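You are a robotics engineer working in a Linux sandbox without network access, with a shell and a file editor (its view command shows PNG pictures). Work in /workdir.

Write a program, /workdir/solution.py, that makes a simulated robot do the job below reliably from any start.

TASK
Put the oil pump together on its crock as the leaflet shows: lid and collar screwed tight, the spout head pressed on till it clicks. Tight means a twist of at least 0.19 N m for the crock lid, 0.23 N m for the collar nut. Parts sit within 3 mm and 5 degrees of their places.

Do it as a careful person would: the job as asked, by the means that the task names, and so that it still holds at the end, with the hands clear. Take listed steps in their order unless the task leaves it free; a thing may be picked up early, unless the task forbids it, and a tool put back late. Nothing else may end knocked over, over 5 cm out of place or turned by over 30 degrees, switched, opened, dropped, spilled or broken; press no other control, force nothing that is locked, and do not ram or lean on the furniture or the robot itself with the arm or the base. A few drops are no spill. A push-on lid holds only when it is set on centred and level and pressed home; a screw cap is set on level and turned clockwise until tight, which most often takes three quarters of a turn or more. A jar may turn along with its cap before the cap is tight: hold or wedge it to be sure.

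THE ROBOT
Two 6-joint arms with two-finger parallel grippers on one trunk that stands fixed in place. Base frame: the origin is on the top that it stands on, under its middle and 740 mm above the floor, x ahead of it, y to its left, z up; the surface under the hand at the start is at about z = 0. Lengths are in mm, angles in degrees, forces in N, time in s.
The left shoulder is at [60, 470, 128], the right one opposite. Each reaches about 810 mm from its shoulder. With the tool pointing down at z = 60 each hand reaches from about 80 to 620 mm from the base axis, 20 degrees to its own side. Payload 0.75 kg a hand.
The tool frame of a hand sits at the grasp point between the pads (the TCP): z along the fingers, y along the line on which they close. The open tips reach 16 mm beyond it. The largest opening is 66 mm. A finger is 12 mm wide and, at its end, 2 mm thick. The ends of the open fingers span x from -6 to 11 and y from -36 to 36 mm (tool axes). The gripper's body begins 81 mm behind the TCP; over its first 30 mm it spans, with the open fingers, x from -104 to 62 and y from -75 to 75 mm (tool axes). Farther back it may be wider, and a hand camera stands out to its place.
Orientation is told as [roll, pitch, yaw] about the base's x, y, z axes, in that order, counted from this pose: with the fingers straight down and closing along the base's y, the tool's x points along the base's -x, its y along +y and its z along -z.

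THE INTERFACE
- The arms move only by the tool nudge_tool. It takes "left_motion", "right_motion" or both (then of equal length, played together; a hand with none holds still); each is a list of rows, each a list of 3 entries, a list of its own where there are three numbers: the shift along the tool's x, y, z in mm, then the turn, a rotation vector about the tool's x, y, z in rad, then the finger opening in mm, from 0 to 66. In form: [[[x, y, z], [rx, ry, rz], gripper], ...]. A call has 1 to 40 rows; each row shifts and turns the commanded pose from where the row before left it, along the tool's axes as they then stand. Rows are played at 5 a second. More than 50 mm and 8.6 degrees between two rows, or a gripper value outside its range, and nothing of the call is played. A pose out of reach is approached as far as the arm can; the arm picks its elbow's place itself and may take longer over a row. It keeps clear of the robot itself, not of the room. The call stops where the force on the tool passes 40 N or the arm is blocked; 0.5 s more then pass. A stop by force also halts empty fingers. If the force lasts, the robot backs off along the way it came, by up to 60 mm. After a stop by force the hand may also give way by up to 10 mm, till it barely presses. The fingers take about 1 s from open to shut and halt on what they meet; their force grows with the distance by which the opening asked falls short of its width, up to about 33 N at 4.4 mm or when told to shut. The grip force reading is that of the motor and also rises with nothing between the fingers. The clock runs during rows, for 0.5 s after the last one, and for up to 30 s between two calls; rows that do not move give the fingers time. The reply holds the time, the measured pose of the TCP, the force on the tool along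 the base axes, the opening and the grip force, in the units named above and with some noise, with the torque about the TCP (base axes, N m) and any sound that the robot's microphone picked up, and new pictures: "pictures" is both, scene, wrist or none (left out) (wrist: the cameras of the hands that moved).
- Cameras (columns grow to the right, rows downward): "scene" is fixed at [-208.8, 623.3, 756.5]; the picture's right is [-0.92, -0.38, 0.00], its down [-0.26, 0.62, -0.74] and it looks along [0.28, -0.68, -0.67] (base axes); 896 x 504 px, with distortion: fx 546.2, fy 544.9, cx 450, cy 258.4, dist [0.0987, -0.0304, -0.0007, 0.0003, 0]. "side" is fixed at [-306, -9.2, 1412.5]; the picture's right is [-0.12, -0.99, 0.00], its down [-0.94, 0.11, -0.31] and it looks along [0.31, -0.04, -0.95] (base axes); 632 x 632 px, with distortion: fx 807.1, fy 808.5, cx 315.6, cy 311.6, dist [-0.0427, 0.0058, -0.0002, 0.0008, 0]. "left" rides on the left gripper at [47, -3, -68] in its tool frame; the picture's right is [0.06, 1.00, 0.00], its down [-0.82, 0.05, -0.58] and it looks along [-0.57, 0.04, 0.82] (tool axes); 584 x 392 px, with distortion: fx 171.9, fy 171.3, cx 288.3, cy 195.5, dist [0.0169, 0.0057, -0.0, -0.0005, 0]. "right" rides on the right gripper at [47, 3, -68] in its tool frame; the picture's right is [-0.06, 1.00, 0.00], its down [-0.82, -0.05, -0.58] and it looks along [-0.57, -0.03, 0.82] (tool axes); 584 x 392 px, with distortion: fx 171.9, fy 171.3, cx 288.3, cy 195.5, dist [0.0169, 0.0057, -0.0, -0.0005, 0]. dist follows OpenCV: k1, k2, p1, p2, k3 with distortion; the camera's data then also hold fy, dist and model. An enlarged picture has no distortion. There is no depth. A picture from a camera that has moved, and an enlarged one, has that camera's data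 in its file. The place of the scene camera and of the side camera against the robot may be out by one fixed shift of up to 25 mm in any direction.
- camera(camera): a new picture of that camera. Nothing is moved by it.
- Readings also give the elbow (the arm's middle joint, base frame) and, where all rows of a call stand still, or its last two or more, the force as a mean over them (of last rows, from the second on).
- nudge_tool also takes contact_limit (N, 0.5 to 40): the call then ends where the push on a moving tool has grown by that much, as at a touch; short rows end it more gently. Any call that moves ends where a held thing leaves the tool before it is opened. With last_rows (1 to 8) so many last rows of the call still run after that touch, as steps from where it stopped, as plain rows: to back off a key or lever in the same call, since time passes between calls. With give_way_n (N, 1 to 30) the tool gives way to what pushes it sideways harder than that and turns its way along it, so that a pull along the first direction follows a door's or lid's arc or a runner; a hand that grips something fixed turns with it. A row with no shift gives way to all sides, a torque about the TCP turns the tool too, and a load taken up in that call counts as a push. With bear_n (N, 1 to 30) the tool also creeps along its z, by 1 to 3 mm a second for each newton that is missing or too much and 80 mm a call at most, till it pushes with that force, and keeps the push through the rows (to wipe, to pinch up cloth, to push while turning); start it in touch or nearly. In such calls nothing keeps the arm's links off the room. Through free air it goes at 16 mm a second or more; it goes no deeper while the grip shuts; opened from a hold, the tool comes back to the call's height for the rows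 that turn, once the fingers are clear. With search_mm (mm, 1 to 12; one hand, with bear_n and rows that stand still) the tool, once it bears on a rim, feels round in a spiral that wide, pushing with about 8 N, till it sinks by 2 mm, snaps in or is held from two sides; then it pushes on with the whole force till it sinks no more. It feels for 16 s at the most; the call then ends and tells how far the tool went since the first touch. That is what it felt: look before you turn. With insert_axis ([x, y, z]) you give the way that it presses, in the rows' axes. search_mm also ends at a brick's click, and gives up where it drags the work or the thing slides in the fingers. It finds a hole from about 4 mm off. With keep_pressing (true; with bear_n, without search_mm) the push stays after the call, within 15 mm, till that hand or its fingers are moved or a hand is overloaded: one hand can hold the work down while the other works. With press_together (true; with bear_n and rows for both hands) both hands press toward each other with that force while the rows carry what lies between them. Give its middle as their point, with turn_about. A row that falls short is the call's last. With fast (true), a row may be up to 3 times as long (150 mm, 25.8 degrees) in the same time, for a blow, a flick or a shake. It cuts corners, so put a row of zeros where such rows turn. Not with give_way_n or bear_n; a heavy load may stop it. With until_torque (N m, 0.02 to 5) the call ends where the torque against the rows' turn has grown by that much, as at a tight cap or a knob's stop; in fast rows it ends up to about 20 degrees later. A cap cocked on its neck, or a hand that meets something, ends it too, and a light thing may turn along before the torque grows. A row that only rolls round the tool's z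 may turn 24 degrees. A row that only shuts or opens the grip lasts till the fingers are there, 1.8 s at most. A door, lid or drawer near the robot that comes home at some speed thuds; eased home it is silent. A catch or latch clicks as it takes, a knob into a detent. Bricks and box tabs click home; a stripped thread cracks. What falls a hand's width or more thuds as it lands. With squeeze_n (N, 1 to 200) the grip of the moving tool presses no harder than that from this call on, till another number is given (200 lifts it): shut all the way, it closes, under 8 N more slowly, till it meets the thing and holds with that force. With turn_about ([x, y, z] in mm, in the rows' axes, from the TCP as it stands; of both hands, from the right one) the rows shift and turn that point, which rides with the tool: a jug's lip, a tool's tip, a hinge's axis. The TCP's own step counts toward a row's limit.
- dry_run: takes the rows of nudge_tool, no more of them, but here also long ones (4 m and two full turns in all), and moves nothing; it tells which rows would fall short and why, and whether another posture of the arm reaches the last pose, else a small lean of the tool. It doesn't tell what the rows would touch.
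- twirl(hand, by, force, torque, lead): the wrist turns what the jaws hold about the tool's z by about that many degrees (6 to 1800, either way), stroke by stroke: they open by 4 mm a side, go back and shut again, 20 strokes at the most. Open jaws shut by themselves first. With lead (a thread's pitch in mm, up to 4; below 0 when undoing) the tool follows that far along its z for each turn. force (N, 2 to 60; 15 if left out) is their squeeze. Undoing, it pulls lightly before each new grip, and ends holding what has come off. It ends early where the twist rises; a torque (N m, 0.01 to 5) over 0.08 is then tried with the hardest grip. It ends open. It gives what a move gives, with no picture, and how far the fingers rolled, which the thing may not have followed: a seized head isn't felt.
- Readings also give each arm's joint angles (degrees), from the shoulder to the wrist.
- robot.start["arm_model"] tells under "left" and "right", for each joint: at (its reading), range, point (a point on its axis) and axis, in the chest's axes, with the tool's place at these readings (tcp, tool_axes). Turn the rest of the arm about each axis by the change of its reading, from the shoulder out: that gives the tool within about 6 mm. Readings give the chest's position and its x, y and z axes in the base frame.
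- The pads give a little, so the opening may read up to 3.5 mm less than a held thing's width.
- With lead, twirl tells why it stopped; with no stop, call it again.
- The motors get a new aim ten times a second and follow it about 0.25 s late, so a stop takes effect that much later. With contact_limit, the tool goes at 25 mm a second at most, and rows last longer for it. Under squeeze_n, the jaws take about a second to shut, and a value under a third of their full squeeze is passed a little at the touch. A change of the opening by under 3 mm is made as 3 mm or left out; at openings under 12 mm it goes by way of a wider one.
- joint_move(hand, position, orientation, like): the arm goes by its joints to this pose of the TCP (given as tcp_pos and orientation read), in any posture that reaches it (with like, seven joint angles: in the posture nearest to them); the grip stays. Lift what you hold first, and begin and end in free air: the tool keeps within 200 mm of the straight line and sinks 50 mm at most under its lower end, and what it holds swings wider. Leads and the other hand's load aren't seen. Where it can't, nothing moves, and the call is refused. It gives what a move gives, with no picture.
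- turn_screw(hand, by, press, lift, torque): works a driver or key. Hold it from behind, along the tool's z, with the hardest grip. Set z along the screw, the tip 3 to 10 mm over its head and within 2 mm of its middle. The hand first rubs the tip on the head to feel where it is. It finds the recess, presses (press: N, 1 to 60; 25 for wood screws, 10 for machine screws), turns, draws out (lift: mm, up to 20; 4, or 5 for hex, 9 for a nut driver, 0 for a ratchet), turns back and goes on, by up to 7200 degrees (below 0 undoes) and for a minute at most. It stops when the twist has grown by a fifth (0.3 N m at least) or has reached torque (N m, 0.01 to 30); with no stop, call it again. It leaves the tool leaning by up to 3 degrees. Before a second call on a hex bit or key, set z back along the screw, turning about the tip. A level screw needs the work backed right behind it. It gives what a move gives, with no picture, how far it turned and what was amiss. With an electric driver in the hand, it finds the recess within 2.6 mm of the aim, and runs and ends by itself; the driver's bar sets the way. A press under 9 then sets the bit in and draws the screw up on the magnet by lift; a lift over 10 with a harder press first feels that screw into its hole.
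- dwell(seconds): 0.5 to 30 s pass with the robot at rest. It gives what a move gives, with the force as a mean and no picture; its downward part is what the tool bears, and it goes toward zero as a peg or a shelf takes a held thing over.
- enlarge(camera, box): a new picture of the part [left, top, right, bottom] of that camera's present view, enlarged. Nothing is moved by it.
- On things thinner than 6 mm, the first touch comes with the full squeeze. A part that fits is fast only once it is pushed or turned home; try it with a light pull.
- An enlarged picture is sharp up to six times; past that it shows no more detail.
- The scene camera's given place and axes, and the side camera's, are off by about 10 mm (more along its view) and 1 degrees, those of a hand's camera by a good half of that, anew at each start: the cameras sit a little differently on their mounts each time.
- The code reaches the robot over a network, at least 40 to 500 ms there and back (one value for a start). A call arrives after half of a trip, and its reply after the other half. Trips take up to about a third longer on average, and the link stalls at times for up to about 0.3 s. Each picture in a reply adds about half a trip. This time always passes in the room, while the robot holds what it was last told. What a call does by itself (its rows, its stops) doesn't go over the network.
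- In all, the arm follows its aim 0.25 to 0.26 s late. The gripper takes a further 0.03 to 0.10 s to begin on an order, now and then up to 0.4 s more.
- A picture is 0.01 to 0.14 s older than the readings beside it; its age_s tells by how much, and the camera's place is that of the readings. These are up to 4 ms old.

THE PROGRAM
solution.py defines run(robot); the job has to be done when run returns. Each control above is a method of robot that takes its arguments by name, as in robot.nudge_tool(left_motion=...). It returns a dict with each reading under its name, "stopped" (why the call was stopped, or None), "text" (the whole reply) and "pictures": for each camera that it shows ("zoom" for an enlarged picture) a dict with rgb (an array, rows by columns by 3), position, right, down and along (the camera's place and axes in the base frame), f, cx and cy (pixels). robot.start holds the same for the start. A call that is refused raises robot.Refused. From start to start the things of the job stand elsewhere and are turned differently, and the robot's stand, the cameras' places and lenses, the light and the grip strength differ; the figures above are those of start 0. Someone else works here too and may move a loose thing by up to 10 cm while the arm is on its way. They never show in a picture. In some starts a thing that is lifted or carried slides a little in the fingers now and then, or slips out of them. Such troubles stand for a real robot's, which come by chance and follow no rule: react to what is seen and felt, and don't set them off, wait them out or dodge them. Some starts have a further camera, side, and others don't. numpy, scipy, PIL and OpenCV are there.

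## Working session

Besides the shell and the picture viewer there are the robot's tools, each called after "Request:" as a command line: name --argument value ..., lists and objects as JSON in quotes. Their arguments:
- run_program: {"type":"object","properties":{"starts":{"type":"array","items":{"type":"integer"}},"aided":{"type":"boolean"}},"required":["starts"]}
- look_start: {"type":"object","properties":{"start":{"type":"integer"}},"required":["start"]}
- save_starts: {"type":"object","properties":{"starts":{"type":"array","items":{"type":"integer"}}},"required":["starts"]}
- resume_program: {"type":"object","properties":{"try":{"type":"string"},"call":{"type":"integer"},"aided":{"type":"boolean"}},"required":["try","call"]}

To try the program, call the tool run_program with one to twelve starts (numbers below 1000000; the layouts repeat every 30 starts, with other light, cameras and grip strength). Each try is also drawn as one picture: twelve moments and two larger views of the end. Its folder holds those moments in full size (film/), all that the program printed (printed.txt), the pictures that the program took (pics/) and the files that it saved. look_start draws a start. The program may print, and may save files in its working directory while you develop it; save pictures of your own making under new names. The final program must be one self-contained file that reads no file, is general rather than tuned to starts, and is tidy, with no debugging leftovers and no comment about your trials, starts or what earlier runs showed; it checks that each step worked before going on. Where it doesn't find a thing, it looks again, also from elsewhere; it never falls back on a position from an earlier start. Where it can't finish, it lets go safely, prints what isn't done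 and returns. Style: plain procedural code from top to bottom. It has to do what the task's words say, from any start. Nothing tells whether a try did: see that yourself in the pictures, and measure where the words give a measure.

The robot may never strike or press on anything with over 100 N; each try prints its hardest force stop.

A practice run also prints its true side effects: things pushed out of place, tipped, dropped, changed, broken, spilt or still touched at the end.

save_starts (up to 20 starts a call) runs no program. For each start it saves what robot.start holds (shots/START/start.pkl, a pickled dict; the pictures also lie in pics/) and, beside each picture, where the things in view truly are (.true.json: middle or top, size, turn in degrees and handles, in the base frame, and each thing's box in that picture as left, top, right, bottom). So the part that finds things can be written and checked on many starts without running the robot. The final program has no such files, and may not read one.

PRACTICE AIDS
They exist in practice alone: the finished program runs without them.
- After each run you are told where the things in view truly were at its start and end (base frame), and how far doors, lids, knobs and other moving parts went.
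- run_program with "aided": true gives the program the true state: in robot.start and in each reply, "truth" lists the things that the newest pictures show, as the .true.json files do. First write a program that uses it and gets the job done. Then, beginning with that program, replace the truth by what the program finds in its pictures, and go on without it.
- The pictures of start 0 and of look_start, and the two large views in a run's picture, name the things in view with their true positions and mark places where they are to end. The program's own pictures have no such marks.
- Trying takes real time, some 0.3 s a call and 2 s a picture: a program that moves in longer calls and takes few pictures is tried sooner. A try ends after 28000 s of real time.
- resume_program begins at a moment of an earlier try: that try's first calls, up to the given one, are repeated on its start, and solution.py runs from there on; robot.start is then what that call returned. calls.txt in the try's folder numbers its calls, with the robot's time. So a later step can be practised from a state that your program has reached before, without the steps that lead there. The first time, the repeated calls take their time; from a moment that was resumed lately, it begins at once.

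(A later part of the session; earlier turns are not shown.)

```bash
cd /workdir && sed -n 700,1080p solution.py
```

```text
            size = uu * abs(du) ** 2 + 2 * uv * (du * dv.conj()).real + vv * abs(dv) ** 2
            values = (uu * du * du + 2 * uv * du * dv + vv * dv * dv) / (size + 1e-6) * (uu + vv)
        else:
            values = sample(view, kind, pixels)
        total, count = total + seen.T * values.T, count + seen.T
    return (total / (count + (0.7 if kind == "grain" else 0.01))).T


def table_map(views, kind, xs, ys, height):
    """A map from above at this height. In that of the grain, an edge is a complex number of twice its angle."""
    return mean_over(views, kind, np.stack(np.broadcast_arrays(xs[None], ys[:, None], height), -1)).astype(np.complex64)


def pattern(name, pose):
    """What a thing shows from above, as points with weights: its edges, and its colour against the ground around it."""
    shape = SHAPES[name]
    local, tangents = outline(shape, carry(inverse(pose), pose[:3, 3] + 400 * UP), shape["bounds"][0] / 5)
    points, tangents = carry(pose, local), tangents @ pose[:3, :3].T
    turns = -(tangents[:, 0] - 1j * tangents[:, 1]) ** 2
    if shape["kind"] == "leaflet":
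        outward = np.cross(tangents, np.cross(pose[:3, :3] @ shape["rise"], pose[:3, 1]))
        inner, outer = points - 10 * unit(outward), points + 10 * unit(outward)
    else:
        ways = np.array([heading(degrees) for degrees in range(0, 360, 20)])
        corners = points[(points @ ways.T).argmax(0)] + 7 * ways
        outer = np.vstack([corners + share * (np.roll(corners, 1, 0) - corners) for share in (0, 0.33, 0.67)])
        axis = np.where(np.hypot(local[:, :1], local[:, 1:2]) < shape["bounds"][0] + 1, local * UP, local * [1, 0, 1])
        inner = carry(pose, 0.6 * local + 0.4 * axis)[::3]
    colour = "red" if name == "spout" else "grey"
    return [("grain", points, turns / abs(turns).sum()), (colour, inner, np.full(len(inner), 0.4 / len(inner))),
            (colour, outer, np.full(len(outer), -0.4 / len(outer)))]


def off_others(world, points, name):
    """The distance of points from the robot and from all things but the boards and the named one with what is on it."""
    own = world["stack"] if name in world["stack"] else [name]
    return np.min([off_robot(points)] + [off_thing(points, other, pose) for other, pose in world["things"].items()
                                         if other not in own and SHAPES[other]["kind"] != "board"], 0)


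def candidates(world, views, name, rest, near, reach, maps):
    """The two poses of one way of resting, within reach of a place on the table, that suit the views best."""
    roll, pitch, height, yaws = rest
    poses = [frame((ground + height) * UP, turn([0, 0, yaw]) @ turn([roll, pitch, 0])) @ inverse(middle_of(name))
             for yaw in yaws for ground in ([0] if name in ("leaflet", "crock") else [0, BOARD_TOP])]
    border, size = int((250 if name == "leaflet" else 100) / CELL), int(2 * reach / CELL)
    xs, ys = (near[k] - reach + CELL * np.arange(-border, size + border) for k in (0, 1))
    scores = np.zeros((len(poses), size, size), np.float32)
    for pose, score in zip(poses, scores):
        for kind, points, weights in pattern(name, pose):
            for (x, y, z), weight in zip(np.round(points / [CELL, CELL, STOREY]).astype(int), weights.astype(np.complex64)):
                if (kind, z, border) not in maps:
                    maps[kind, z, border] = table_map(views, kind, xs, ys, z * STOREY)
                score += (weight * maps[kind, z, border][border + y:, border + x:][:size, :size]).real
    places = np.stack(np.broadcast_arrays(xs[None, border:-border], ys[border:-border, None], 0), -1)
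    best = scores.max(0) - (off_others(world, places + height * UP, name) < 5) - remoteness(places, near)
    for _ in range(2):
        column, line = cv2.minMaxLoc(best)[3]
        cv2.circle(best, (column, line), 9, -9, -1)
        yield shifted(poses[scores[:, line, column].argmax()], places[line, column])


def remoteness(points, near):
    """What counts against a find that lies far from where the thing was looked for."""
    return np.maximum(np.linalg.norm((points - near)[..., :2], axis=-1) - 150, 0) / 1000


def ground_under(world, point):
    """The height of what a thing stands on at this place."""
    on_board = min(off_thing(np.r_[point[:2], 0], name, world["things"][name]) for name in BOARD_OF.values()) < 4.5
    return BOARD_TOP if on_board else 0.0


def misplaced(world, name, pose):
    """What counts against a find that floats, or that reaches into the table or a board."""
    points = carry(pose, [radius * heading(degrees) + height * UP
                          for radius, height in SHAPES[name].get("profile", [(0, 0)]) for degrees in range(0, 360, 20)])
    return abs(np.min([points[:, 2]] + [off_thing(points, board, world["things"][board]) for board in BOARD_OF.values()])) / 100


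def fit_coil(world, view, pose):
    """Fits a lying spring by the close-set glints of its turns, as its flanks only mirror the table.

    The picture is laid on a plane a little above its axis, since the side nearer the camera looms larger."""
    near, steps, radius = centre_of("spring", pose), np.arange(-60, 60.1, 0.5), SHAPES["spring"]["bounds"][0]
    height = ground_under(world, near) + radius + 3
    grid = np.stack(np.broadcast_arrays(near[0] + steps[None], near[1] + steps[:, None], height), -1)
    coil = mean_over([view], "log", grid)[..., 2].astype(np.float32)
    for operation, size in ((cv2.MORPH_TOPHAT, 7), (cv2.MORPH_CLOSE, 11), (cv2.MORPH_OPEN, 15)):
        coil = cv2.morphologyEx(coil, operation, cv2.getStructuringElement(cv2.MORPH_ELLIPSE, (size, size)))
    coil = ramp(coil, 0.1, 0.3)
    weights = 1e-9 + coil * (np.linalg.norm(grid - grid.reshape(-1, 3)[blurred(coil, 20).argmax()], axis=-1) < 42)
    centre = np.average(grid.reshape(-1, 3), 0, weights.ravel())
    axis = np.linalg.eigh(np.cov(grid.reshape(-1, 3).T, aweights=weights.ravel()))[1][:, -1]
    yaw = bearing(axis) + 180 * (axis @ pose[:3, 2] < 0)
    beyond = (np.abs(((grid - centre) @ turn([0, 0, yaw]))[..., :2]) - [26, 8]).max(-1)
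    stations = np.linspace(-19, 19, 11)
    grounds = np.array([ground_under(world, centre + station * heading(yaw)) for station in stations])
    level, slope = min(((grounds - slope * stations).max() + abs(slope), slope) for slope in np.linspace(-0.3, 0.3, 13))
    pose = frame(np.r_[centre[:2], level + radius], pointing(heading(yaw) + slope * UP, UP))
    return 0.12 + coil[beyond < 0].mean() - coil[abs(beyond - 5) < 5].mean(), pose @ inverse(middle_of("spring"))


def fit_resting(world, views, name, pose, reaches):
    """Fits a thing that rests somewhere; gives a score and its pose. One that can only be level is held to the ground."""
    if name == "leaflet":
        deviations = [0.01, 0.01, 3, 8, 8, 1]
    elif name == "spring" and is_lying(pose):
        deviations, centre = [0.01, 0.01, 4, 5, 5, 0.1], centre_of(name, pose)
        centre[2] = ground_under(world, centre) + SHAPES[name]["bounds"][0]
        pose = frame(centre, pointing(pose[:3, 2] * [1, 1, 0], UP)) @ inverse(middle_of(name))
    elif name in ("lid", "collar", "spout") or angle(pose[:3, 2], UP) > 8:
        deviations = [4, 4, 4, 5, 5, 2]
    else:
        deviations = [0.01, 0.01, 0.01, 5, 5, 0.1]
        pose = frame(np.r_[pose[:2, 3], 0 if name == "crock" else ground_under(world, pose[:3, 3])])
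    change, support = refit(views, [(name, pose)], frame(centre_of(name, pose)), deviations, reaches)
    pose = change @ pose
    contrast = sum(mean_over(views, kind, points) @ weights for kind, points, weights in pattern(name, pose)[1:])
    return support + contrast, pose


def search(world, views, name, near, reach, maps):
    """The poses that a thing may have within reach of a place on the table, the likeliest first."""
    rests = RESTS["lid on the crock" if name == "lid" and name in world["stack"] else name]
    found = [fit_resting(world, views, name, pose, [8, 6, 6, 4, 4, 3, 2, 1.5])
             for rest in rests for pose in candidates(world, views, name, rest, near, reach, maps)]
    found.sort(key=lambda entry: remoteness(entry[1][:3, 3], near) + misplaced(world, name, entry[1]) - entry[0])
    return [pose for _, pose in found]


# ---------------------------------------------------------------- moving the arms

FRICTION = np.array([0.08, 0.45, 0.14, 0.05, 0.06, 0.08])
RELUCTANCE = np.array([0.5, 1.0, 0.5, 0.5, 0.5, 0.1])
TOOL = np.eye(4)


def reading_for(arm, pose):
    """The joint readings at which the tool truly has this pose."""
    return joints_for(arm, pose) - arm["offsets"]


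def row(change, grip):
    return [change[:3, 3].tolist(), np.radians(turn_of(change[:3, :3])).tolist(), float(grip)]


def pause(arm, count):
    return [row(TOOL, arm["grip"])] * count


def rows_through(arm, goals, pace=35, swing=8):
    """Rows along straight lines through these true poses, turning the way that the joints allow."""
    rows, joints, here = [], arm["joints"], arm["read"]
    for goal in goals:
        final = reading_for(arm, goal)
        begin, end = here[:3, 3], arm_points(arm, final)[2][:3, 3]
        turns = [arm_points(arm, joints + share * (final - joints))[2][:3, :3] for share in np.linspace(0, 1, 17)]
        sweep = 16 * max(np.linalg.norm(turn_of(a.T @ b)) for a, b in zip(turns, turns[1:]))
        count = int(max(np.linalg.norm(end - begin) / pace, sweep / swing)) + 1
        for share in np.arange(1, count + 1) / count:
            pose = frame(begin + share * (end - begin), arm_points(arm, joints + share * (final - joints))[2][:3, :3])
            rows.append(row(inverse(here) @ pose, arm["grip"]))
            here = pose
        arm["lag"] = np.clip(arm["lag"] + final - joints, -FRICTION, FRICTION)
        joints = final
    return rows


def load_pose(arm):
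    return true_tool(arm) @ arm["load"]["held"]


def unload(world, arm):
    """Notes where the held part has left the hand; gives its name."""
    name = arm["load"]["name"]
    world["things"][name], world["last seen"][name] = load_pose(arm), centre_of(name, load_pose(arm))
    arm["load"] = None
    return name


def play(world, rows, **options):
    """Plays rows for one hand or both, in as many calls as it takes; ends at the first stop."""
    count = max(map(len, rows.values()))
    rows = {hand: own + pause(world["arms"][hand], count - len(own)) for hand, own in rows.items()}
    for first in range(0, count, 40):
        reply = world["robot"].nudge_tool(pictures="none", **options,
                                          **{hand + "_motion": own[first:first + 40] for hand, own in rows.items()})
        world["clicked"] |= bool(re.search("heard:.*(snap|click)", reply["text"]))
        for arm in world["arms"].values():
            note_readings(arm, reply)
        for arm in world["arms"].values():
            if arm["load"] and arm["width"] < arm["load"]["width"] / 2:
                raise Mishap(f"the {unload(world, arm)} slipped out of the fingers")
        if reply["stopped"]:
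            break
    return reply


def move(world, arm, *goals, pace=35):
    """Takes the tool through these poses; it comes to rest some millimetres off the last."""
    reply = play(world, {arm["name"]: rows_through(arm, goals, pace) + pause(arm, 1)})
    if reply["stopped"] or np.linalg.norm(miss(arm, goals[-1], TOOL)[3:]) > 30:
        raise Mishap(f"the {arm['name']} hand did not get where it was sent ({reply['stopped']})")


def jog(world, arm, change):
    """Turns the joints by a little; each joint's aim is first taken through its band of friction."""
    change = change / max(1, np.abs(change).sum() / 6, np.abs(change[:3]).sum() / 2.5)
    lag = np.where(np.abs(change) > 0.04, np.sign(change) * FRICTION, 0.7 * arm["lag"])
    aim, before = change + lag - arm["lag"], arm["joints"]
    reply = play(world, {arm["name"]: [row(inverse(arm["read"]) @ arm_points(arm, before + aim)[2], arm["grip"])]
                         + pause(arm, 1)})
    moved = arm["joints"] - before
    arm["lag"] = np.where(np.abs(moved) > 0.15, np.sign(moved) * FRICTION, np.clip(lag + change - moved, -FRICTION, FRICTION))
    return reply


def miss(arm, goal, held, joints=None):
    """How far a frame that rides with the tool is from its goal: a turn and a shift, in the goal's axes."""
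    return step_of(inverse(goal) @ true_tool(arm, joints) @ held)


def correction(arm, goal, held, along):
    """The small change of the joints that best takes a frame on the tool to its goal."""
    error, slack = miss(arm, goal, held), np.array([0.5, 0.5, 1.0, 0.15, 0.15, along / 2])
    slopes = np.array([miss(arm, goal, held, arm["joints"] + 0.01 * axis) - error for axis in np.eye(6)]).T * 100
    scaled = np.vstack([slopes / slack[:, None], np.diag(RELUCTANCE)])
    return -np.linalg.lstsq(scaled, np.r_[error / slack, np.zeros(6)], rcond=None)[0]


def settle(world, arm, goal, held, across, along):
    """Creeps up on a goal until it is met within about so many mm across and along the goal's z."""
    for count in range(-int(np.linalg.norm(miss(arm, goal, held)) / 5), 12):
        error = miss(arm, goal, held)
        if max(np.hypot(*error[3:5]) / across, abs(error[5]) / along, np.abs(error[:3]).max() / 1.5) < 1 + max(count, 0) / 10:
            return
        if jog(world, arm, correction(arm, goal, held, along))["stopped"] or arm["force"][2] > 18:
            jog(world, arm, -correction(arm, goal, held, along))
            break
    if np.linalg.norm(miss(arm, goal, held)[3:]) > 2 + 2 * along:
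        raise Mishap(f"the {arm['name']} hand does not come to rest where it should")


def glide(world, arm, begin, end, held, stride):
    """Creeps along the line between two poses; where something is in the way, it eases off and gives False."""
    way = end[:3, 3] - begin[:3, 3]
    count = max(1, int(np.ceil(np.linalg.norm(way) / stride)))
    for left in np.arange(count)[::-1] / count:
        goal = shifted(end, -left * way)
        stopped = jog(world, arm, correction(arm, goal, held, 0.8))["stopped"]
        error = (goal - true_tool(arm) @ held)[:3, 3]
        behind, aside = error @ unit(way), np.linalg.norm(np.cross(error, unit(way)))
        if stopped or (way[2] < 0 and (max(arm["force"][2], 4) + 1.5 * behind > 16 or aside > 4.5)):
            jog(world, arm, -correction(arm, goal, held, 0.8))
            return False
    return True


def rise(world, arm, height):
    """Lifts the tool straight up, with next to no drift."""
    glide(world, arm, true_tool(arm), shifted(true_tool(arm), height * UP), TOOL, 6)


def lift_off(world, arm, height):
    """Lifts the tool in long strides, which also take up what is left of a push."""
    goal = lifted(arm, true_tool(arm), true_tool(arm)[2, 3] + height)
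    for _ in range(3):
        if true_tool(arm)[2, 3] < goal[2, 3] - height / 2:
            play(world, {arm["name"]: rows_through(arm, [goal], 10) + pause(arm, 1)})


def set_grip(world, arm, opening, squeeze=200):
    arm["grip"] = opening
    play(world, {arm["name"]: pause(arm, 3)}, squeeze_n=squeeze)


def ceiling(arm, tool):
    """The greatest height at which the arm reaches a tool pose that is moved straight up or down."""
    wrist = tool[:3, 3] - arm["links"][2] * tool[:3, 2] - arm["shoulder"]
    return tool[2, 3] - wrist[2] + np.sqrt(max((arm["links"][:2].sum() - 10) ** 2 - wrist[:2] @ wrist[:2], 0))


def lifted(arm, tool, height):
    """A tool pose moved straight up to a height, or as far as the arm's length and its wrist allow."""
    poses = (shifted(tool, gain * UP) for gain in np.arange(min(height, ceiling(arm, tool)) - tool[2, 3], 0, -4))
    return next((pose for pose in poses if reading_for(arm, pose)[4] < arm["limits"][4, 1] - 3), tool)


def tallest(world):
    return max(around(name, pose)[:, 2].max() for name, pose in world["things"].items() if "drums" in SHAPES[name])


def raised(arm, tool, height):
    """A tool pose lifted to a height, or as near as the arm reaches; it leans less if the wrist needs that."""
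    options = []
    for share in (0, 0.3, 0.6, 1):
        pose = lifted(arm, frame(tool[:3, 3], turn(share * turn_of(turn_onto(tool[:3, 2], -UP))) @ tool[:3, :3]), height)
        options.append((max(strain(arm, pose), 6) + share, pose))
    return min(options, key=lambda option: option[0])[1] if height > tool[2, 3] + 20 else options[0][1]


def travel(world, arm, goal):
    """Takes the hand and its load up, across above everything, and down to a pose."""
    ends = true_tool(arm), goal
    points = around(arm["load"]["name"], arm["load"]["held"]) if arm["load"] else FINGER
    hanging = max(-(points @ pose[2, :3]).min() for pose in ends)
    for extra in range(0, 200, 30):
        corners = [raised(arm, pose, max(210, tallest(world) + hanging + 32) + extra) for pose in ends]
        line = np.linspace(corners[0][:3, 3], corners[1][:3, 3], 30) - hanging * UP
        gaps = {name: off_thing(line, name, pose).min() for name, pose in world["things"].items()}
        if gaps["leaflet"] > (60 if arm["load"] else 45) and min(gaps.values()) > 20:
            break
    move(world, arm, *corners, goal, pace=25 if arm["load"] else 35)


def mirrored(arm, position, angles):
    """A pose that is given for the left hand, for either hand."""
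    side = arm["side"]
    rotation = Rotation.from_euler("xyz", np.multiply(angles, [side, 1, side]), degrees=True).as_matrix()
    return frame(np.multiply(position, [1, side, 1]), rotation @ turn([0, 180, 0]))


def park(world, arm):
    """Takes a hand out of the other's way."""
    rest = mirrored(arm, (220, 320, 270), (0, 0, -45))
    if np.linalg.norm(miss(arm, rest, TOOL)[3:]) > 30:
        travel(world, arm, rest)


def outward(arm, point):
    """The yaw of the tool at this place when the wrist is not rolled."""
    return bearing(point - arm["shoulder"])


# ---------------------------------------------------------------- looking

SURVEY = [((260, 180, 300), (0, 0, -45)), ((190, 260, 290), (0, 0, 0)), ((250, 370, 300), (0, 0, -60)),
          ((170, 330, 270), (0, 0, -90)), ((120, 220, 260), (0, 0, -150)), ((40, 230, 300), (0, 0, -100)),
          ((60, 190, 310), (0, 0, -20)), ((160, 220, 250), (25, 0, -45)), ((170, 170, 250), (0, -20, 0)),
          ((170, 200, 250), (0, 0, -90)), ((170, 200, 250), (0, 20, -60))]
WIDE = (120, 0, 464, 230)


def look(world, arm, box):
    reply = world["robot"].enlarge(camera=arm["name"], box=[int(round(edge)) for edge in box])
    return make_view(reply["pictures"]["zoom"], arm)


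def look_at(world, arm, points):
    """An enlarged picture from a hand's camera that holds these points of the room."""
    lens = arm["lens"]
    pixels = project(lens, carry(inverse(true_tool(arm) @ camera_on_tool(arm)), points))
    low, high = np.clip([pixels.min(0), pixels.max(0)], 0, lens["size"])
    size = lens["size"] * np.clip(((high - low) / lens["size"]).max(), 1 / 6, 1)
    corner = np.clip((low + high - size) / 2, 0, lens["size"] - size)
    return look(world, arm, np.r_[corner, corner + size])


def survey(world):
    """Takes both hands over their sides of the table; returns the pictures."""
    arms, views = world["arms"].values(), []
    for arm in arms:
        arm["grip"] = 66
    play(world, {arm["name"]: rows_through(arm, [mirrored(arm, (260, 200, 290), (0, 0, 0))]) for arm in arms})
    for position, angles in SURVEY:
        play(world, {arm["name"]: rows_through(arm, [mirrored(arm, position, angles)]) + pause(arm, 2) for arm in arms})
        views += [look(world, arm, WIDE) for arm in arms]
    return views


def go_over(world, arm, point, height, roll=0, short=0):
    """Takes the open hand over a point, as near to that height as it reaches and short of it by so much."""
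    park(world, world["arms"][OTHER[arm["name"]]])
    out = heading(outward(arm, point))
    if np.hypot(*(point - world["things"]["crock"][:3, 3])[:2]) < 140:
        height = max(height, tallest(world) + 55)
    for distance in np.arange(np.clip((point - arm["shoulder"]) @ out - short, 190, 525), 180, -10):
        tool = tool_down(arm["shoulder"] * [1, 1, 0] + distance * out + height * UP, bearing(out) + roll)
        if off_robot(carry(tool, BODY)).min() > 20:
            break
```

```bash
cd /workdir && sed -n 1080,1460p solution.py
```

```text
            break
    arm["grip"] = 66
    travel(world, arm, shifted(tool, min(ceiling(arm, tool) - height, 0) * UP))


def look_around(world, arm, point):
    """Wide pictures of a place on the table from three sides."""
    views = []
    for roll, short in ((0, 90), (70, 50), (-70, 50)):
        go_over(world, arm, point, 290, roll, short)
        views.append(look(world, arm, WIDE))
    return views


def moved_to_seal(view, pose):
    """The pose of a lying rod, shifted to where the view shows the red seal on its piston."""
    shifts = np.array([(x, y, 0.0) for x in range(-30, 31) for y in range(-30, 31)])
    red = mean_over([view], "red", carry(pose, 7.5 * UP) + 8 * UP + shifts)
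    return shifted(pose, np.average(shifts, 0, red ** 4 + 1e-9))


def close_fits(world, view, name, pose):
    """Scores and poses for a thing that a close view may show at about this pose, or leaning, or turned over."""
    fits, starts = [], [(0.1 * (name == "collar" and is_lying(pose)), pose)]
    if name == "spring":
        fits.append(fit_coil(world, view, pose))
        eye, centre = eye_pose(view)[:3, 3], centre_of(name, fits[0][1])
        starts = [(0, frame(centre + (eye - centre) * 14 / (eye - centre)[2] - 25.5 * UP) if is_lying(pose) else pose)]
    elif name in ("barrel", "rod") and is_lying(pose):
        starts += [(0.1, pose @ other) for other in (frame(8 * UP), frame(-8 * UP), end_for_end(name))]
        if name == "rod":
            fits += [fit_resting(world, [view], name, moved_to_seal(view, pose), [4, 3, 2, 1, 0.7][k:]) for k in (0, 2)]
    elif name in ("barrel", "rod"):
        starts += [(0.1, frame(pose[:3, 3], turn(22 * heading(degrees)))) for degrees in range(0, 360, 45)]
    elif name in ("collar", "spout"):
        starts.append((0.1 + starts[0][0], pose @ end_for_end(name)))
    for doubt, start in starts:
        slide, _ = refit([view], [(name, start)], frame(start[:3, 3]), [0.01] * 3 + [5, 5, 0.05], [8, 6, 4, 2])
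        for guess, reaches in ((slide @ start, [2, 1, 0.7]), (start, [8, 6, 4, 3, 2, 1, 0.7])):
            score, fitted = fit_resting(world, [view], name, guess, reaches)
            fits.append((score - doubt, fitted))
    return fits


def confirm(world, arm, name, pose):
    """Looks closely at where a thing is thought to be; notes its pose if it is there."""
    for _ in range(2):
        centre, reach = centre_of(name, pose), 50 if name == "spring" else 0
        ring = [centre + reach * heading(degrees) for degrees in ALL_ROUND]
        fits = close_fits(world, look_at(world, arm, np.vstack([around(name, pose, 15), ring])), name, pose)
        score, pose = max(fits, key=lambda fit: fit[0] - misplaced(world, name, fit[1]))
        if score < 0.3 or np.linalg.norm(centre_of(name, pose) - centre) < 10:
            break
    if score > SEEN_LOOSE[name]:
        world["things"][name] = pose
    else:
        world["things"].pop(name, None)
    return name in world["things"]


def arm_for(world, name, point):
    """The arm that works on a thing at this place."""
    usual = world["arms"]["right" if name in ON_GREEN else "left"]
    return usual if point[1] * usual["side"] > -130 else world["arms"][OTHER[usual["name"]]]


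def guesses(world, name, near):
    """Poses that a thing may have, from ever wider searches."""
    if name in world["things"]:
        yield world["things"][name]
    yield from search(world, look_around(world, arm_for(world, name, near), near), name, near, 180, {})[:3]
    for arm in world["arms"].values():
        park(world, arm)
    views = survey(world)
    for hand in sorted(SIDE, key=lambda hand: -SIDE[hand] * near[1]):
        yield from search(world, views_of(views, hand), name, np.array([200, 260 * SIDE[hand], 0]), 320, {})[:3]


def find(world, name):
    """Finds a loose thing; gives the arm whose hand is now over it."""
    near = world["last seen"][name]
    if near[2] > 90:
        world["things"].pop(name, None)
    for pose in guesses(world, name, near):
        arm = arm_for(world, name, pose[:3, 3])
        go_over(world, arm, centre_of(name, pose), 210)
        if confirm(world, arm, name, pose):
            world["last seen"][name] = centre_of(name, world["things"][name])
            return arm
    raise Mishap(f"the {name} is nowhere to be seen")


# ---------------------------------------------------------------- planning

# How a part may be pinched: at which height of its axis, how far beyond the TCP, its width there and a price.
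# Where the width is the spring's length, it is taken by its ends.
PINCHES = {"lid": [(28.5, 8, 54, 0), (28.5, 11, 54, 3)],
           "collar": [(13, 8, 50.4, 0), (14, 11, 50.4, 3)],
           "barrel": [(116, 5, 40, 0), (94, 6, 31.2, 2), (82, 6, 31.2, 4), (94, 12, 31.2, 6), (65, 12, 31.2, 14),
                      (35, 12, 31.2, 25)],
           "ball": [(9, 10, 18, 0), (9, 13, 18, 3)],
           "spring": [(44, 8, 23, 0), (44, 11, 23, 1), (46, 13, 23, 4), (30, 12, 23, 12), (26, 12, 51, 10)],
           "rod": [(82, 8, 12, 0), (82, 13, 12, 3), (60, 13, 12, 12), (44, 13, 12, 18), (27, 13, 12, 25)],
           "spout": [(24.5, 4, 44, 0), (24.5, 11, 44, 4), (7, 11, 35.4, 10)]}
BODY = np.array([(x, y, -81) for x in range(-44, 39, 20) for y in range(-75, 76, 25)]
                + [(x, y, z) for x in np.linspace(-104, 62, 8) for y in (-27, 27) for z in (-88, -169)]
                + [(62, y, -62) for y in (-21, 21)]
                + [50 * heading(degrees) + z * UP for degrees in range(0, 360, 45) for z in (-130, -220)])
HOPELESS = 200


def finger_points(opening):
    """Points on the edges of both fingers, in the tool's frame."""
    edges = np.vstack([FINGER[:4] + share * (FINGER[4:] - FINGER[:4]) for share in (0, 0.1, 0.2, 0.35, 0.5, 0.75, 1)])
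    one = np.vstack([edges, (edges[::2] + edges[1::2]) / 2]) + [0, opening / 2, 0]
    return np.vstack([one, one * [1, -1, 1]])


def crowding(things, tools, points, wanted):
    """For each tool pose, a price for these points of the hand having less than the wanted room."""
    points = np.einsum("nij,kj->nki", tools[:, :3, :3], points) + tools[:, None, :3, 3]
    gaps = [points[..., 2], off_robot(points, 12)] + [off_thing(points, name, pose) for name, pose in things.items()]
    lacking = np.maximum(1 - np.min(gaps, 2) / wanted, 0)
    return (10 * lacking ** 2 + 60 * lacking ** 8 + HOPELESS * (lacking > 1)).sum(0)


def strain(arm, tool):
    """A price for the arm's posture at this pose of the tool."""
    joints = reading_for(arm, tool)
    spare = arm["links"][:2].sum() - np.linalg.norm(tool[:3, 3] - arm["links"][2] * tool[:3, 2] - arm["shoulder"])
    leeway = np.min([joints - arm["limits"][:, 0], arm["limits"][:, 1] - joints], 0)
    if spare < 4 or leeway.min() < 6 or ceiling(arm, tool) < 180:
        return HOPELESS
    excess = np.maximum([(joints[2] - 145) / 5, (40 - joints[4]) / 10, (16 - leeway[4]) / 5, (25 - spare) / 10], 0)
    return (joints[3] / 60) ** 2 + (joints[5] / 150) ** 2 + excess @ excess


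def can_reach(world, arm, tool):
    """Asks the robot whether it would come down to this pose, with a little to spare beside its own base."""
    tool = shifted(tool, -4 * heading(outward(arm, tool[:3, 3])))
    rows = rows_through(dict(arm), [shifted(tool, (210 - tool[2, 3]) * UP), backed(tool, 55), tool], 150, 30)
    return arm["name"] + " hand would fall short" not in world["robot"].dry_run(**{arm["name"] + "_motion": rows})


def backed(tool, distance):
    return tool @ frame(-distance * UP)


def beside(name, pose, held):
    """A pose of a held part from which the hand's camera sees past it to where it would be in this pose."""
    camera_side = unit((carry(pose @ inverse(held), [62, 0, -68]) - pose[:3, 3]) * [1, 1, 0])
    return shifted(pose, 8 * UP - (SHAPES[name]["bounds"][0] + 12) * camera_side)


def blindness(arm, name, held):
    """A price for the hand's camera not having the opening in view, or a finger or the flange hiding the part's foot."""
    camera = inverse(held) @ camera_on_tool(arm)
    pixel = project(arm["lens"], carry(inverse(beside(name, TOOL, held) @ camera), -30 * UP))
    if not 10 < pixel[1] < arm["lens"]["size"][1] - 10 or abs(held[1, 2]) > 0.7:
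        return HOPELESS
    return 25 * (name == "barrel" and np.hypot(*camera[:2, 3]) < 30)


def others_than(world, name):
    return {other: pose for other, pose in world["things"].items() if other != name}


def plan_entry(world, arm, name, held):
    """How to hold a part just over the opening that it goes into; gives a price and the part's pose."""
    yaws = [SPOUT_YAW] if name == "spout" else ALL_ROUND
    poses = np.array([frame(mouth_for(world, name) + HOVER * UP, turn([0, 0, yaw])) for yaw in yaws])
    tools, asides = poses @ inverse(held), np.array([beside(name, pose, held) for pose in poses]) @ inverse(held)
    prices = np.max([crowding(others_than(world, name), at, BODY, 20) for at in (shifted(tools, -15 * UP), asides)], 0)
    prices += [strain(arm, tool) + strain(arm, aside) for tool, aside in zip(tools, asides)]
    return prices.min() + blindness(arm, name, held), poses[prices.argmin()]


def free_spot(world, arm):
    """The roomiest place near the middle of the board on an arm's side."""
    name = BOARD_OF[arm["name"]]
    board = world["things"][name]
    spots = carry(board, [(x, y, BOARD_TOP) for x in range(-60, 61, 15) for y in range(-40, 41, 10)])
    room = [off_others(world, spots + 5 * UP, None)]
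    room += [np.linalg.norm(spots - carry(board, [x, y, 0]), axis=1) + 30 for x, y, _, _ in SHAPES[name]["holders"]]
    return spots[np.min(room, 0).argmax()]


def rest_options(world, arm, name, grasp, route):
    """The poses in which a held part may be set down on the board, "upright" or "lying", and a price for each."""
    held, others = grasp["held"], others_than(world, name)
    attitude = np.eye(3) if route == "upright" else pointing(held[:3, 2] * held[2, 2] - UP, held[:3, 2]).T @ held[:3, :3]
    poses = np.array([frame(rotation=turn([0, 0, yaw]) @ attitude) @ inverse(middle_of(name)) for yaw in ALL_ROUND])
    height = -around(name, poses[0])[:, 2].min()
    poses = shifted(poses, free_spot(world, arm) + height * UP)
    tools = poses @ inverse(held)
    prices = crowding(others, shifted(poses, 8 * UP), around(name, TOOL), 8) + crowding(others, tools, BODY, 20)
    prices += crowding(others, tools, finger_points(grasp["opening"]), 3) + [strain(arm, tool) for tool in tools]
    return poses, prices + (route == "lying") * max(height - SHAPES[name]["bounds"][0], 0)


def grasp_options(world, arm, name):
    """The ways to grasp a part, each with a price for how it suits the part, the arm and the room around it."""
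    things, options = world["things"], []
    pose = things[name]
    ends = [TOOL, end_for_end(name)] if name == "spring" and is_lying(pose) else [TOOL]
    for height, depth, width, price in PINCHES[name]:
        endwise = name == "spring" and width == SHAPES[name]["bounds"][1]
        leans = [90] if endwise else range(-156, 157, 12) if is_lying(pose) else range(-48, 73, 12)
        ways = [(end, spin, lean) for end in ends for spin in ALL_ROUND for lean in leans
                if (pose @ end @ tool_down(UP, spin, lean))[2, 2] < -0.3]
        if not ways:
            continue
        leans = np.array([lean for _, _, lean in ways])
        offset = step([0, 0, 90 * endwise, 0, 0, 0]) @ frame([-1 if name in TWIST else -3, 0, -depth])
        grasps = [tool_down(height * UP, spin, lean) @ offset for _, spin, lean in ways]
        tools = np.array([pose @ end @ grasp for (end, _, _), grasp in zip(ways, grasps)])
        tilts = np.degrees(np.arccos(np.clip(-tools[:, 2, 2], -1, 1)))
        prices = price + (tilts / 30) ** 2 + (leans / np.where(leans > 0, 30, 20)) ** 2 + 10 * tools[:, 2, 1] ** 2
        prices += (4 if name in TWIST else 2) * (leans != 0)
        prices += crowding(things, tools, BODY, 20) + crowding(things, backed(tools, 55), BODY, 20)
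        prices += crowding(things, tools, finger_points(width + 2), 3)
        openings = np.minimum([width + 24, width + 12], 66)
        rooms = np.array([extra + sum(crowding(things, backed(tools, back), finger_points(opening), 6) for back in (0, 25))
                          for opening, extra in zip(openings, (0, 2))])
        prices += rooms.min(0)
        for k in np.nonzero(prices < HOPELESS)[0]:
            price = prices[k] + strain(arm, tools[k]) + strain(arm, backed(tools[k], 55))
            price += sum(doubt for tool, doubt in world["tried"] if np.linalg.norm(step_of(inverse(tool) @ tools[k])) < 25)
            options.append({"price": price, "tool": tools[k], "held": inverse(grasps[k]), "end": ways[k][0],
                            "height": height, "width": width, "opening": openings[rooms[:, k].argmin()]})
    return sorted((option for option in options if option["price"] < HOPELESS), key=lambda option: option["price"])


def plan_route(world, arm, name, grasp, detours):
    """Where a part can go from a grasp, and at what price: "straight" to its place, or first onto the board."""
    prices = {"straight": plan_entry(world, arm, name, grasp["held"])[0]}
    for route, extra in (("upright", 15), ("lying", 30 + 20 * detours)):
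        if min(prices.values()) > extra and (route == "upright" or is_lying(world["things"][name])):
            prices[route] = extra + rest_options(world, arm, name, grasp, route)[1].min()
    return min((price, route) for route, price in prices.items())


def plan_grasp(world, arm, name, detours):
    """The best grasp that the arm can reach; its price is hopeless if there is none."""
    options = grasp_options(world, arm, name)
    for first in range(0, min(len(options), 400), 80):
        batch = options[first:first + 80]
        for option in batch:
            price, option["route"] = plan_route(world, arm, name, option, detours)
            option["price"] += price
        for option in sorted(batch, key=lambda option: option["price"])[:50]:
            if option["price"] < HOPELESS and can_reach(world, arm, option["tool"]):
                return option
    return {"price": HOPELESS}


def plan_rest(world, arm, name, route):
    """The pose in which to set the held part down, so that it is easily taken up again."""
    choices = []
    for pose, price in list(zip(*rest_options(world, arm, name, arm["load"], route)))[::3 if route == "lying" else 1]:
        if route == "lying" and price < HOPELESS:
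            then = dict(world, things=world["things"] | {name: pose})
            price += min([option["price"] + plan_route(then, arm, name, option, 9)[0]
                          for option in grasp_options(then, arm, name)[:20]] + [100])
        choices.append((price, pose))
    price, pose = min(choices, key=lambda choice: choice[0])
    if price > HOPELESS:
        raise Mishap(f"there is no room to set the {name} down")
    return pose


# ---------------------------------------------------------------- handling the parts

def check_grip(arm, name, width):
    if not width - 5 < arm["width"] < width + 1:
        raise Mishap(f"the fingers did not close on the {name}")


def check_place(world, arm, name):
    """Takes a last look at a part before it is grasped; gives its pose.

    Seen at a slant, a lying spring shows its ends poorly, so only its shift sideways is taken from this look."""
    things = world["things"]
    before = things[name]
    if not confirm(world, arm, name, before):
        raise Mishap(f"the {name} is no longer where it was")
    shift, axis = centre_of(name, things[name]) - centre_of(name, before), before[:3, 2]
    if name == "spring" and is_lying(before) and np.linalg.norm(shift) < 15 and angle(axis, things[name][:3, 2]) < 20:
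        things[name] = shifted(before, (shift - axis * (shift @ axis)) * [1, 1, 0])
    if np.linalg.norm(step_of(inverse(before @ middle_of(name)) @ things[name] @ middle_of(name))) > 12:
        raise Mishap(f"the {name} has moved")
    return things[name]


def take(world, arm, name, plan):
    """Grasps a part as planned and lifts it a little."""
    things, arm["grip"] = world["things"], plan["opening"]
    world["tried"].append((plan["tool"], 4))
    travel(world, arm, backed(plan["tool"], 55))
    pose = check_place(world, arm, name) @ plan["end"]
    tool = pose @ inverse(plan["held"])
    settle(world, arm, backed(tool, 40), TOOL, 3, 6)
    if not (glide(world, arm, backed(tool, 40), backed(tool, 8), TOOL, 6) and glide(world, arm, backed(tool, 8), tool, TOOL, 3)):
        world["tried"].append((plan["tool"], 20))
        world["stack seen by"] = None
        raise Mishap(f"something is in the way of the fingers at the {name}")
    for higher in (0, 2, 4):
        settle(world, arm, backed(tool, higher), TOOL, 1.0, 1.0)
        set_grip(world, arm, 0, SQUEEZE[name])
        if arm["width"] < plan["width"] + 1:
            break
        set_grip(world, arm, plan["opening"])
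    check_grip(arm, name, plan["width"])
    held = inverse(true_tool(arm)) @ pose
    held[1, 3] -= carry(held, plan["height"] * UP)[1]
    arm["load"] = dict(plan, name=name, held=held, grasped=held, home=pose)
    del things[name]
    rise(world, arm, 24)


def let_go(world, arm):
    """Opens the fingers and takes them up off the part."""
    opening = arm["load"]["opening"]
    unload(world, arm)
    set_grip(world, arm, opening)
    rise(world, arm, 30)


def see_load(arm, view):
    """Finds how the held part sits in the fingers, in which it may have slid or swung.

    The spring's coil shows its distance poorly, so its axis is taken to pass where it was pinched."""
    load, tool = arm["load"], true_tool(arm, view["joints"])
    shape, held, about, deviations = load["name"], load["held"], TOOL, [1, 4, 2, 2, 0.5, 2]
    if shape == "ball":
        shape, deviations = "held ball", [0.01] * 3 + [2, 0.1, 2]
    elif shape == "spring":
        held, deviations = load["grasped"], [1, 4, 0.01, 0.01, 0.5, 2]
        about = frame(carry(held, load["height"] * UP), pointing(held[:3, 2], np.cross([0, 1, 0.01], held[:3, 2])))
    fits = []
    for swing, slide in [(0, 0)] + [(swing, slide) for swing in (0, -20, -10, 10, 20) for slide in (0, 7)]:
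        pose = tool @ frame(8 * UP) @ step([0, swing, 0, 0, 0, slide - 8]) @ held
        reaches = [2, 1, 0.5] if len(fits) == 1 else [6, 4, 3, 2, 1, 0.5]
        change, support = refit([view], [(shape, pose)], tool @ about, deviations, reaches)
        fits.append((support - 0.05 * bool(swing or slide), change @ pose))
        if max(fit[0] for fit in fits[:2]) > 0.6:
            break
    load["held"] = inverse(tool) @ max(fits, key=lambda fit: fit[0])[1]


def put_down(world, arm, pose):
    """Sets the held part down in this pose and takes the hand away."""
    load = arm["load"]
    travel(world, arm, shifted(pose, 40 * UP) @ inverse(load["held"]))
    see_load(arm, look_at(world, arm, around(load["name"], load_pose(arm), 10)))
    settle(world, arm, shifted(pose, 30 * UP), load["held"], 2, 4)
    if glide(world, arm, shifted(pose, 30 * UP), shifted(pose, 6 * UP), load["held"], 6):
        glide(world, arm, shifted(pose, 6 * UP), shifted(pose, -4 * UP), load["held"], 2)
    let_go(world, arm)


def choose_grasp(world, name, detours):
    """Finds a part; gives the arm and the grasp for it. The other arm steps in if it has a much easier grasp."""
    arm = find(world, name)
    plan, other = plan_grasp(world, arm, name, detours), world["arms"][OTHER[arm["name"]]]
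    if plan["price"] > 35:
        park(world, arm)
        if plan_grasp(world, other, name, detours)["price"] < plan["price"] - 15:
            see_stack(world, other)
            go_over(world, other, centre_of(name, world["things"][name]), 210)
            if not confirm(world, other, name, world["things"][name]):
                raise Mishap(f"the {other['name']} hand does not see the {name}")
            arm, plan = other, plan_grasp(world, other, name, detours)
    if plan["price"] >= HOPELESS:
        raise Mishap(f"there is no room to grasp the {name}")
    return arm, plan


def fetch(world, name):
    """Gets a part into a hand in a way that suits its place, by way of the board if need be; gives the arm."""
    for detours in range(4):
```

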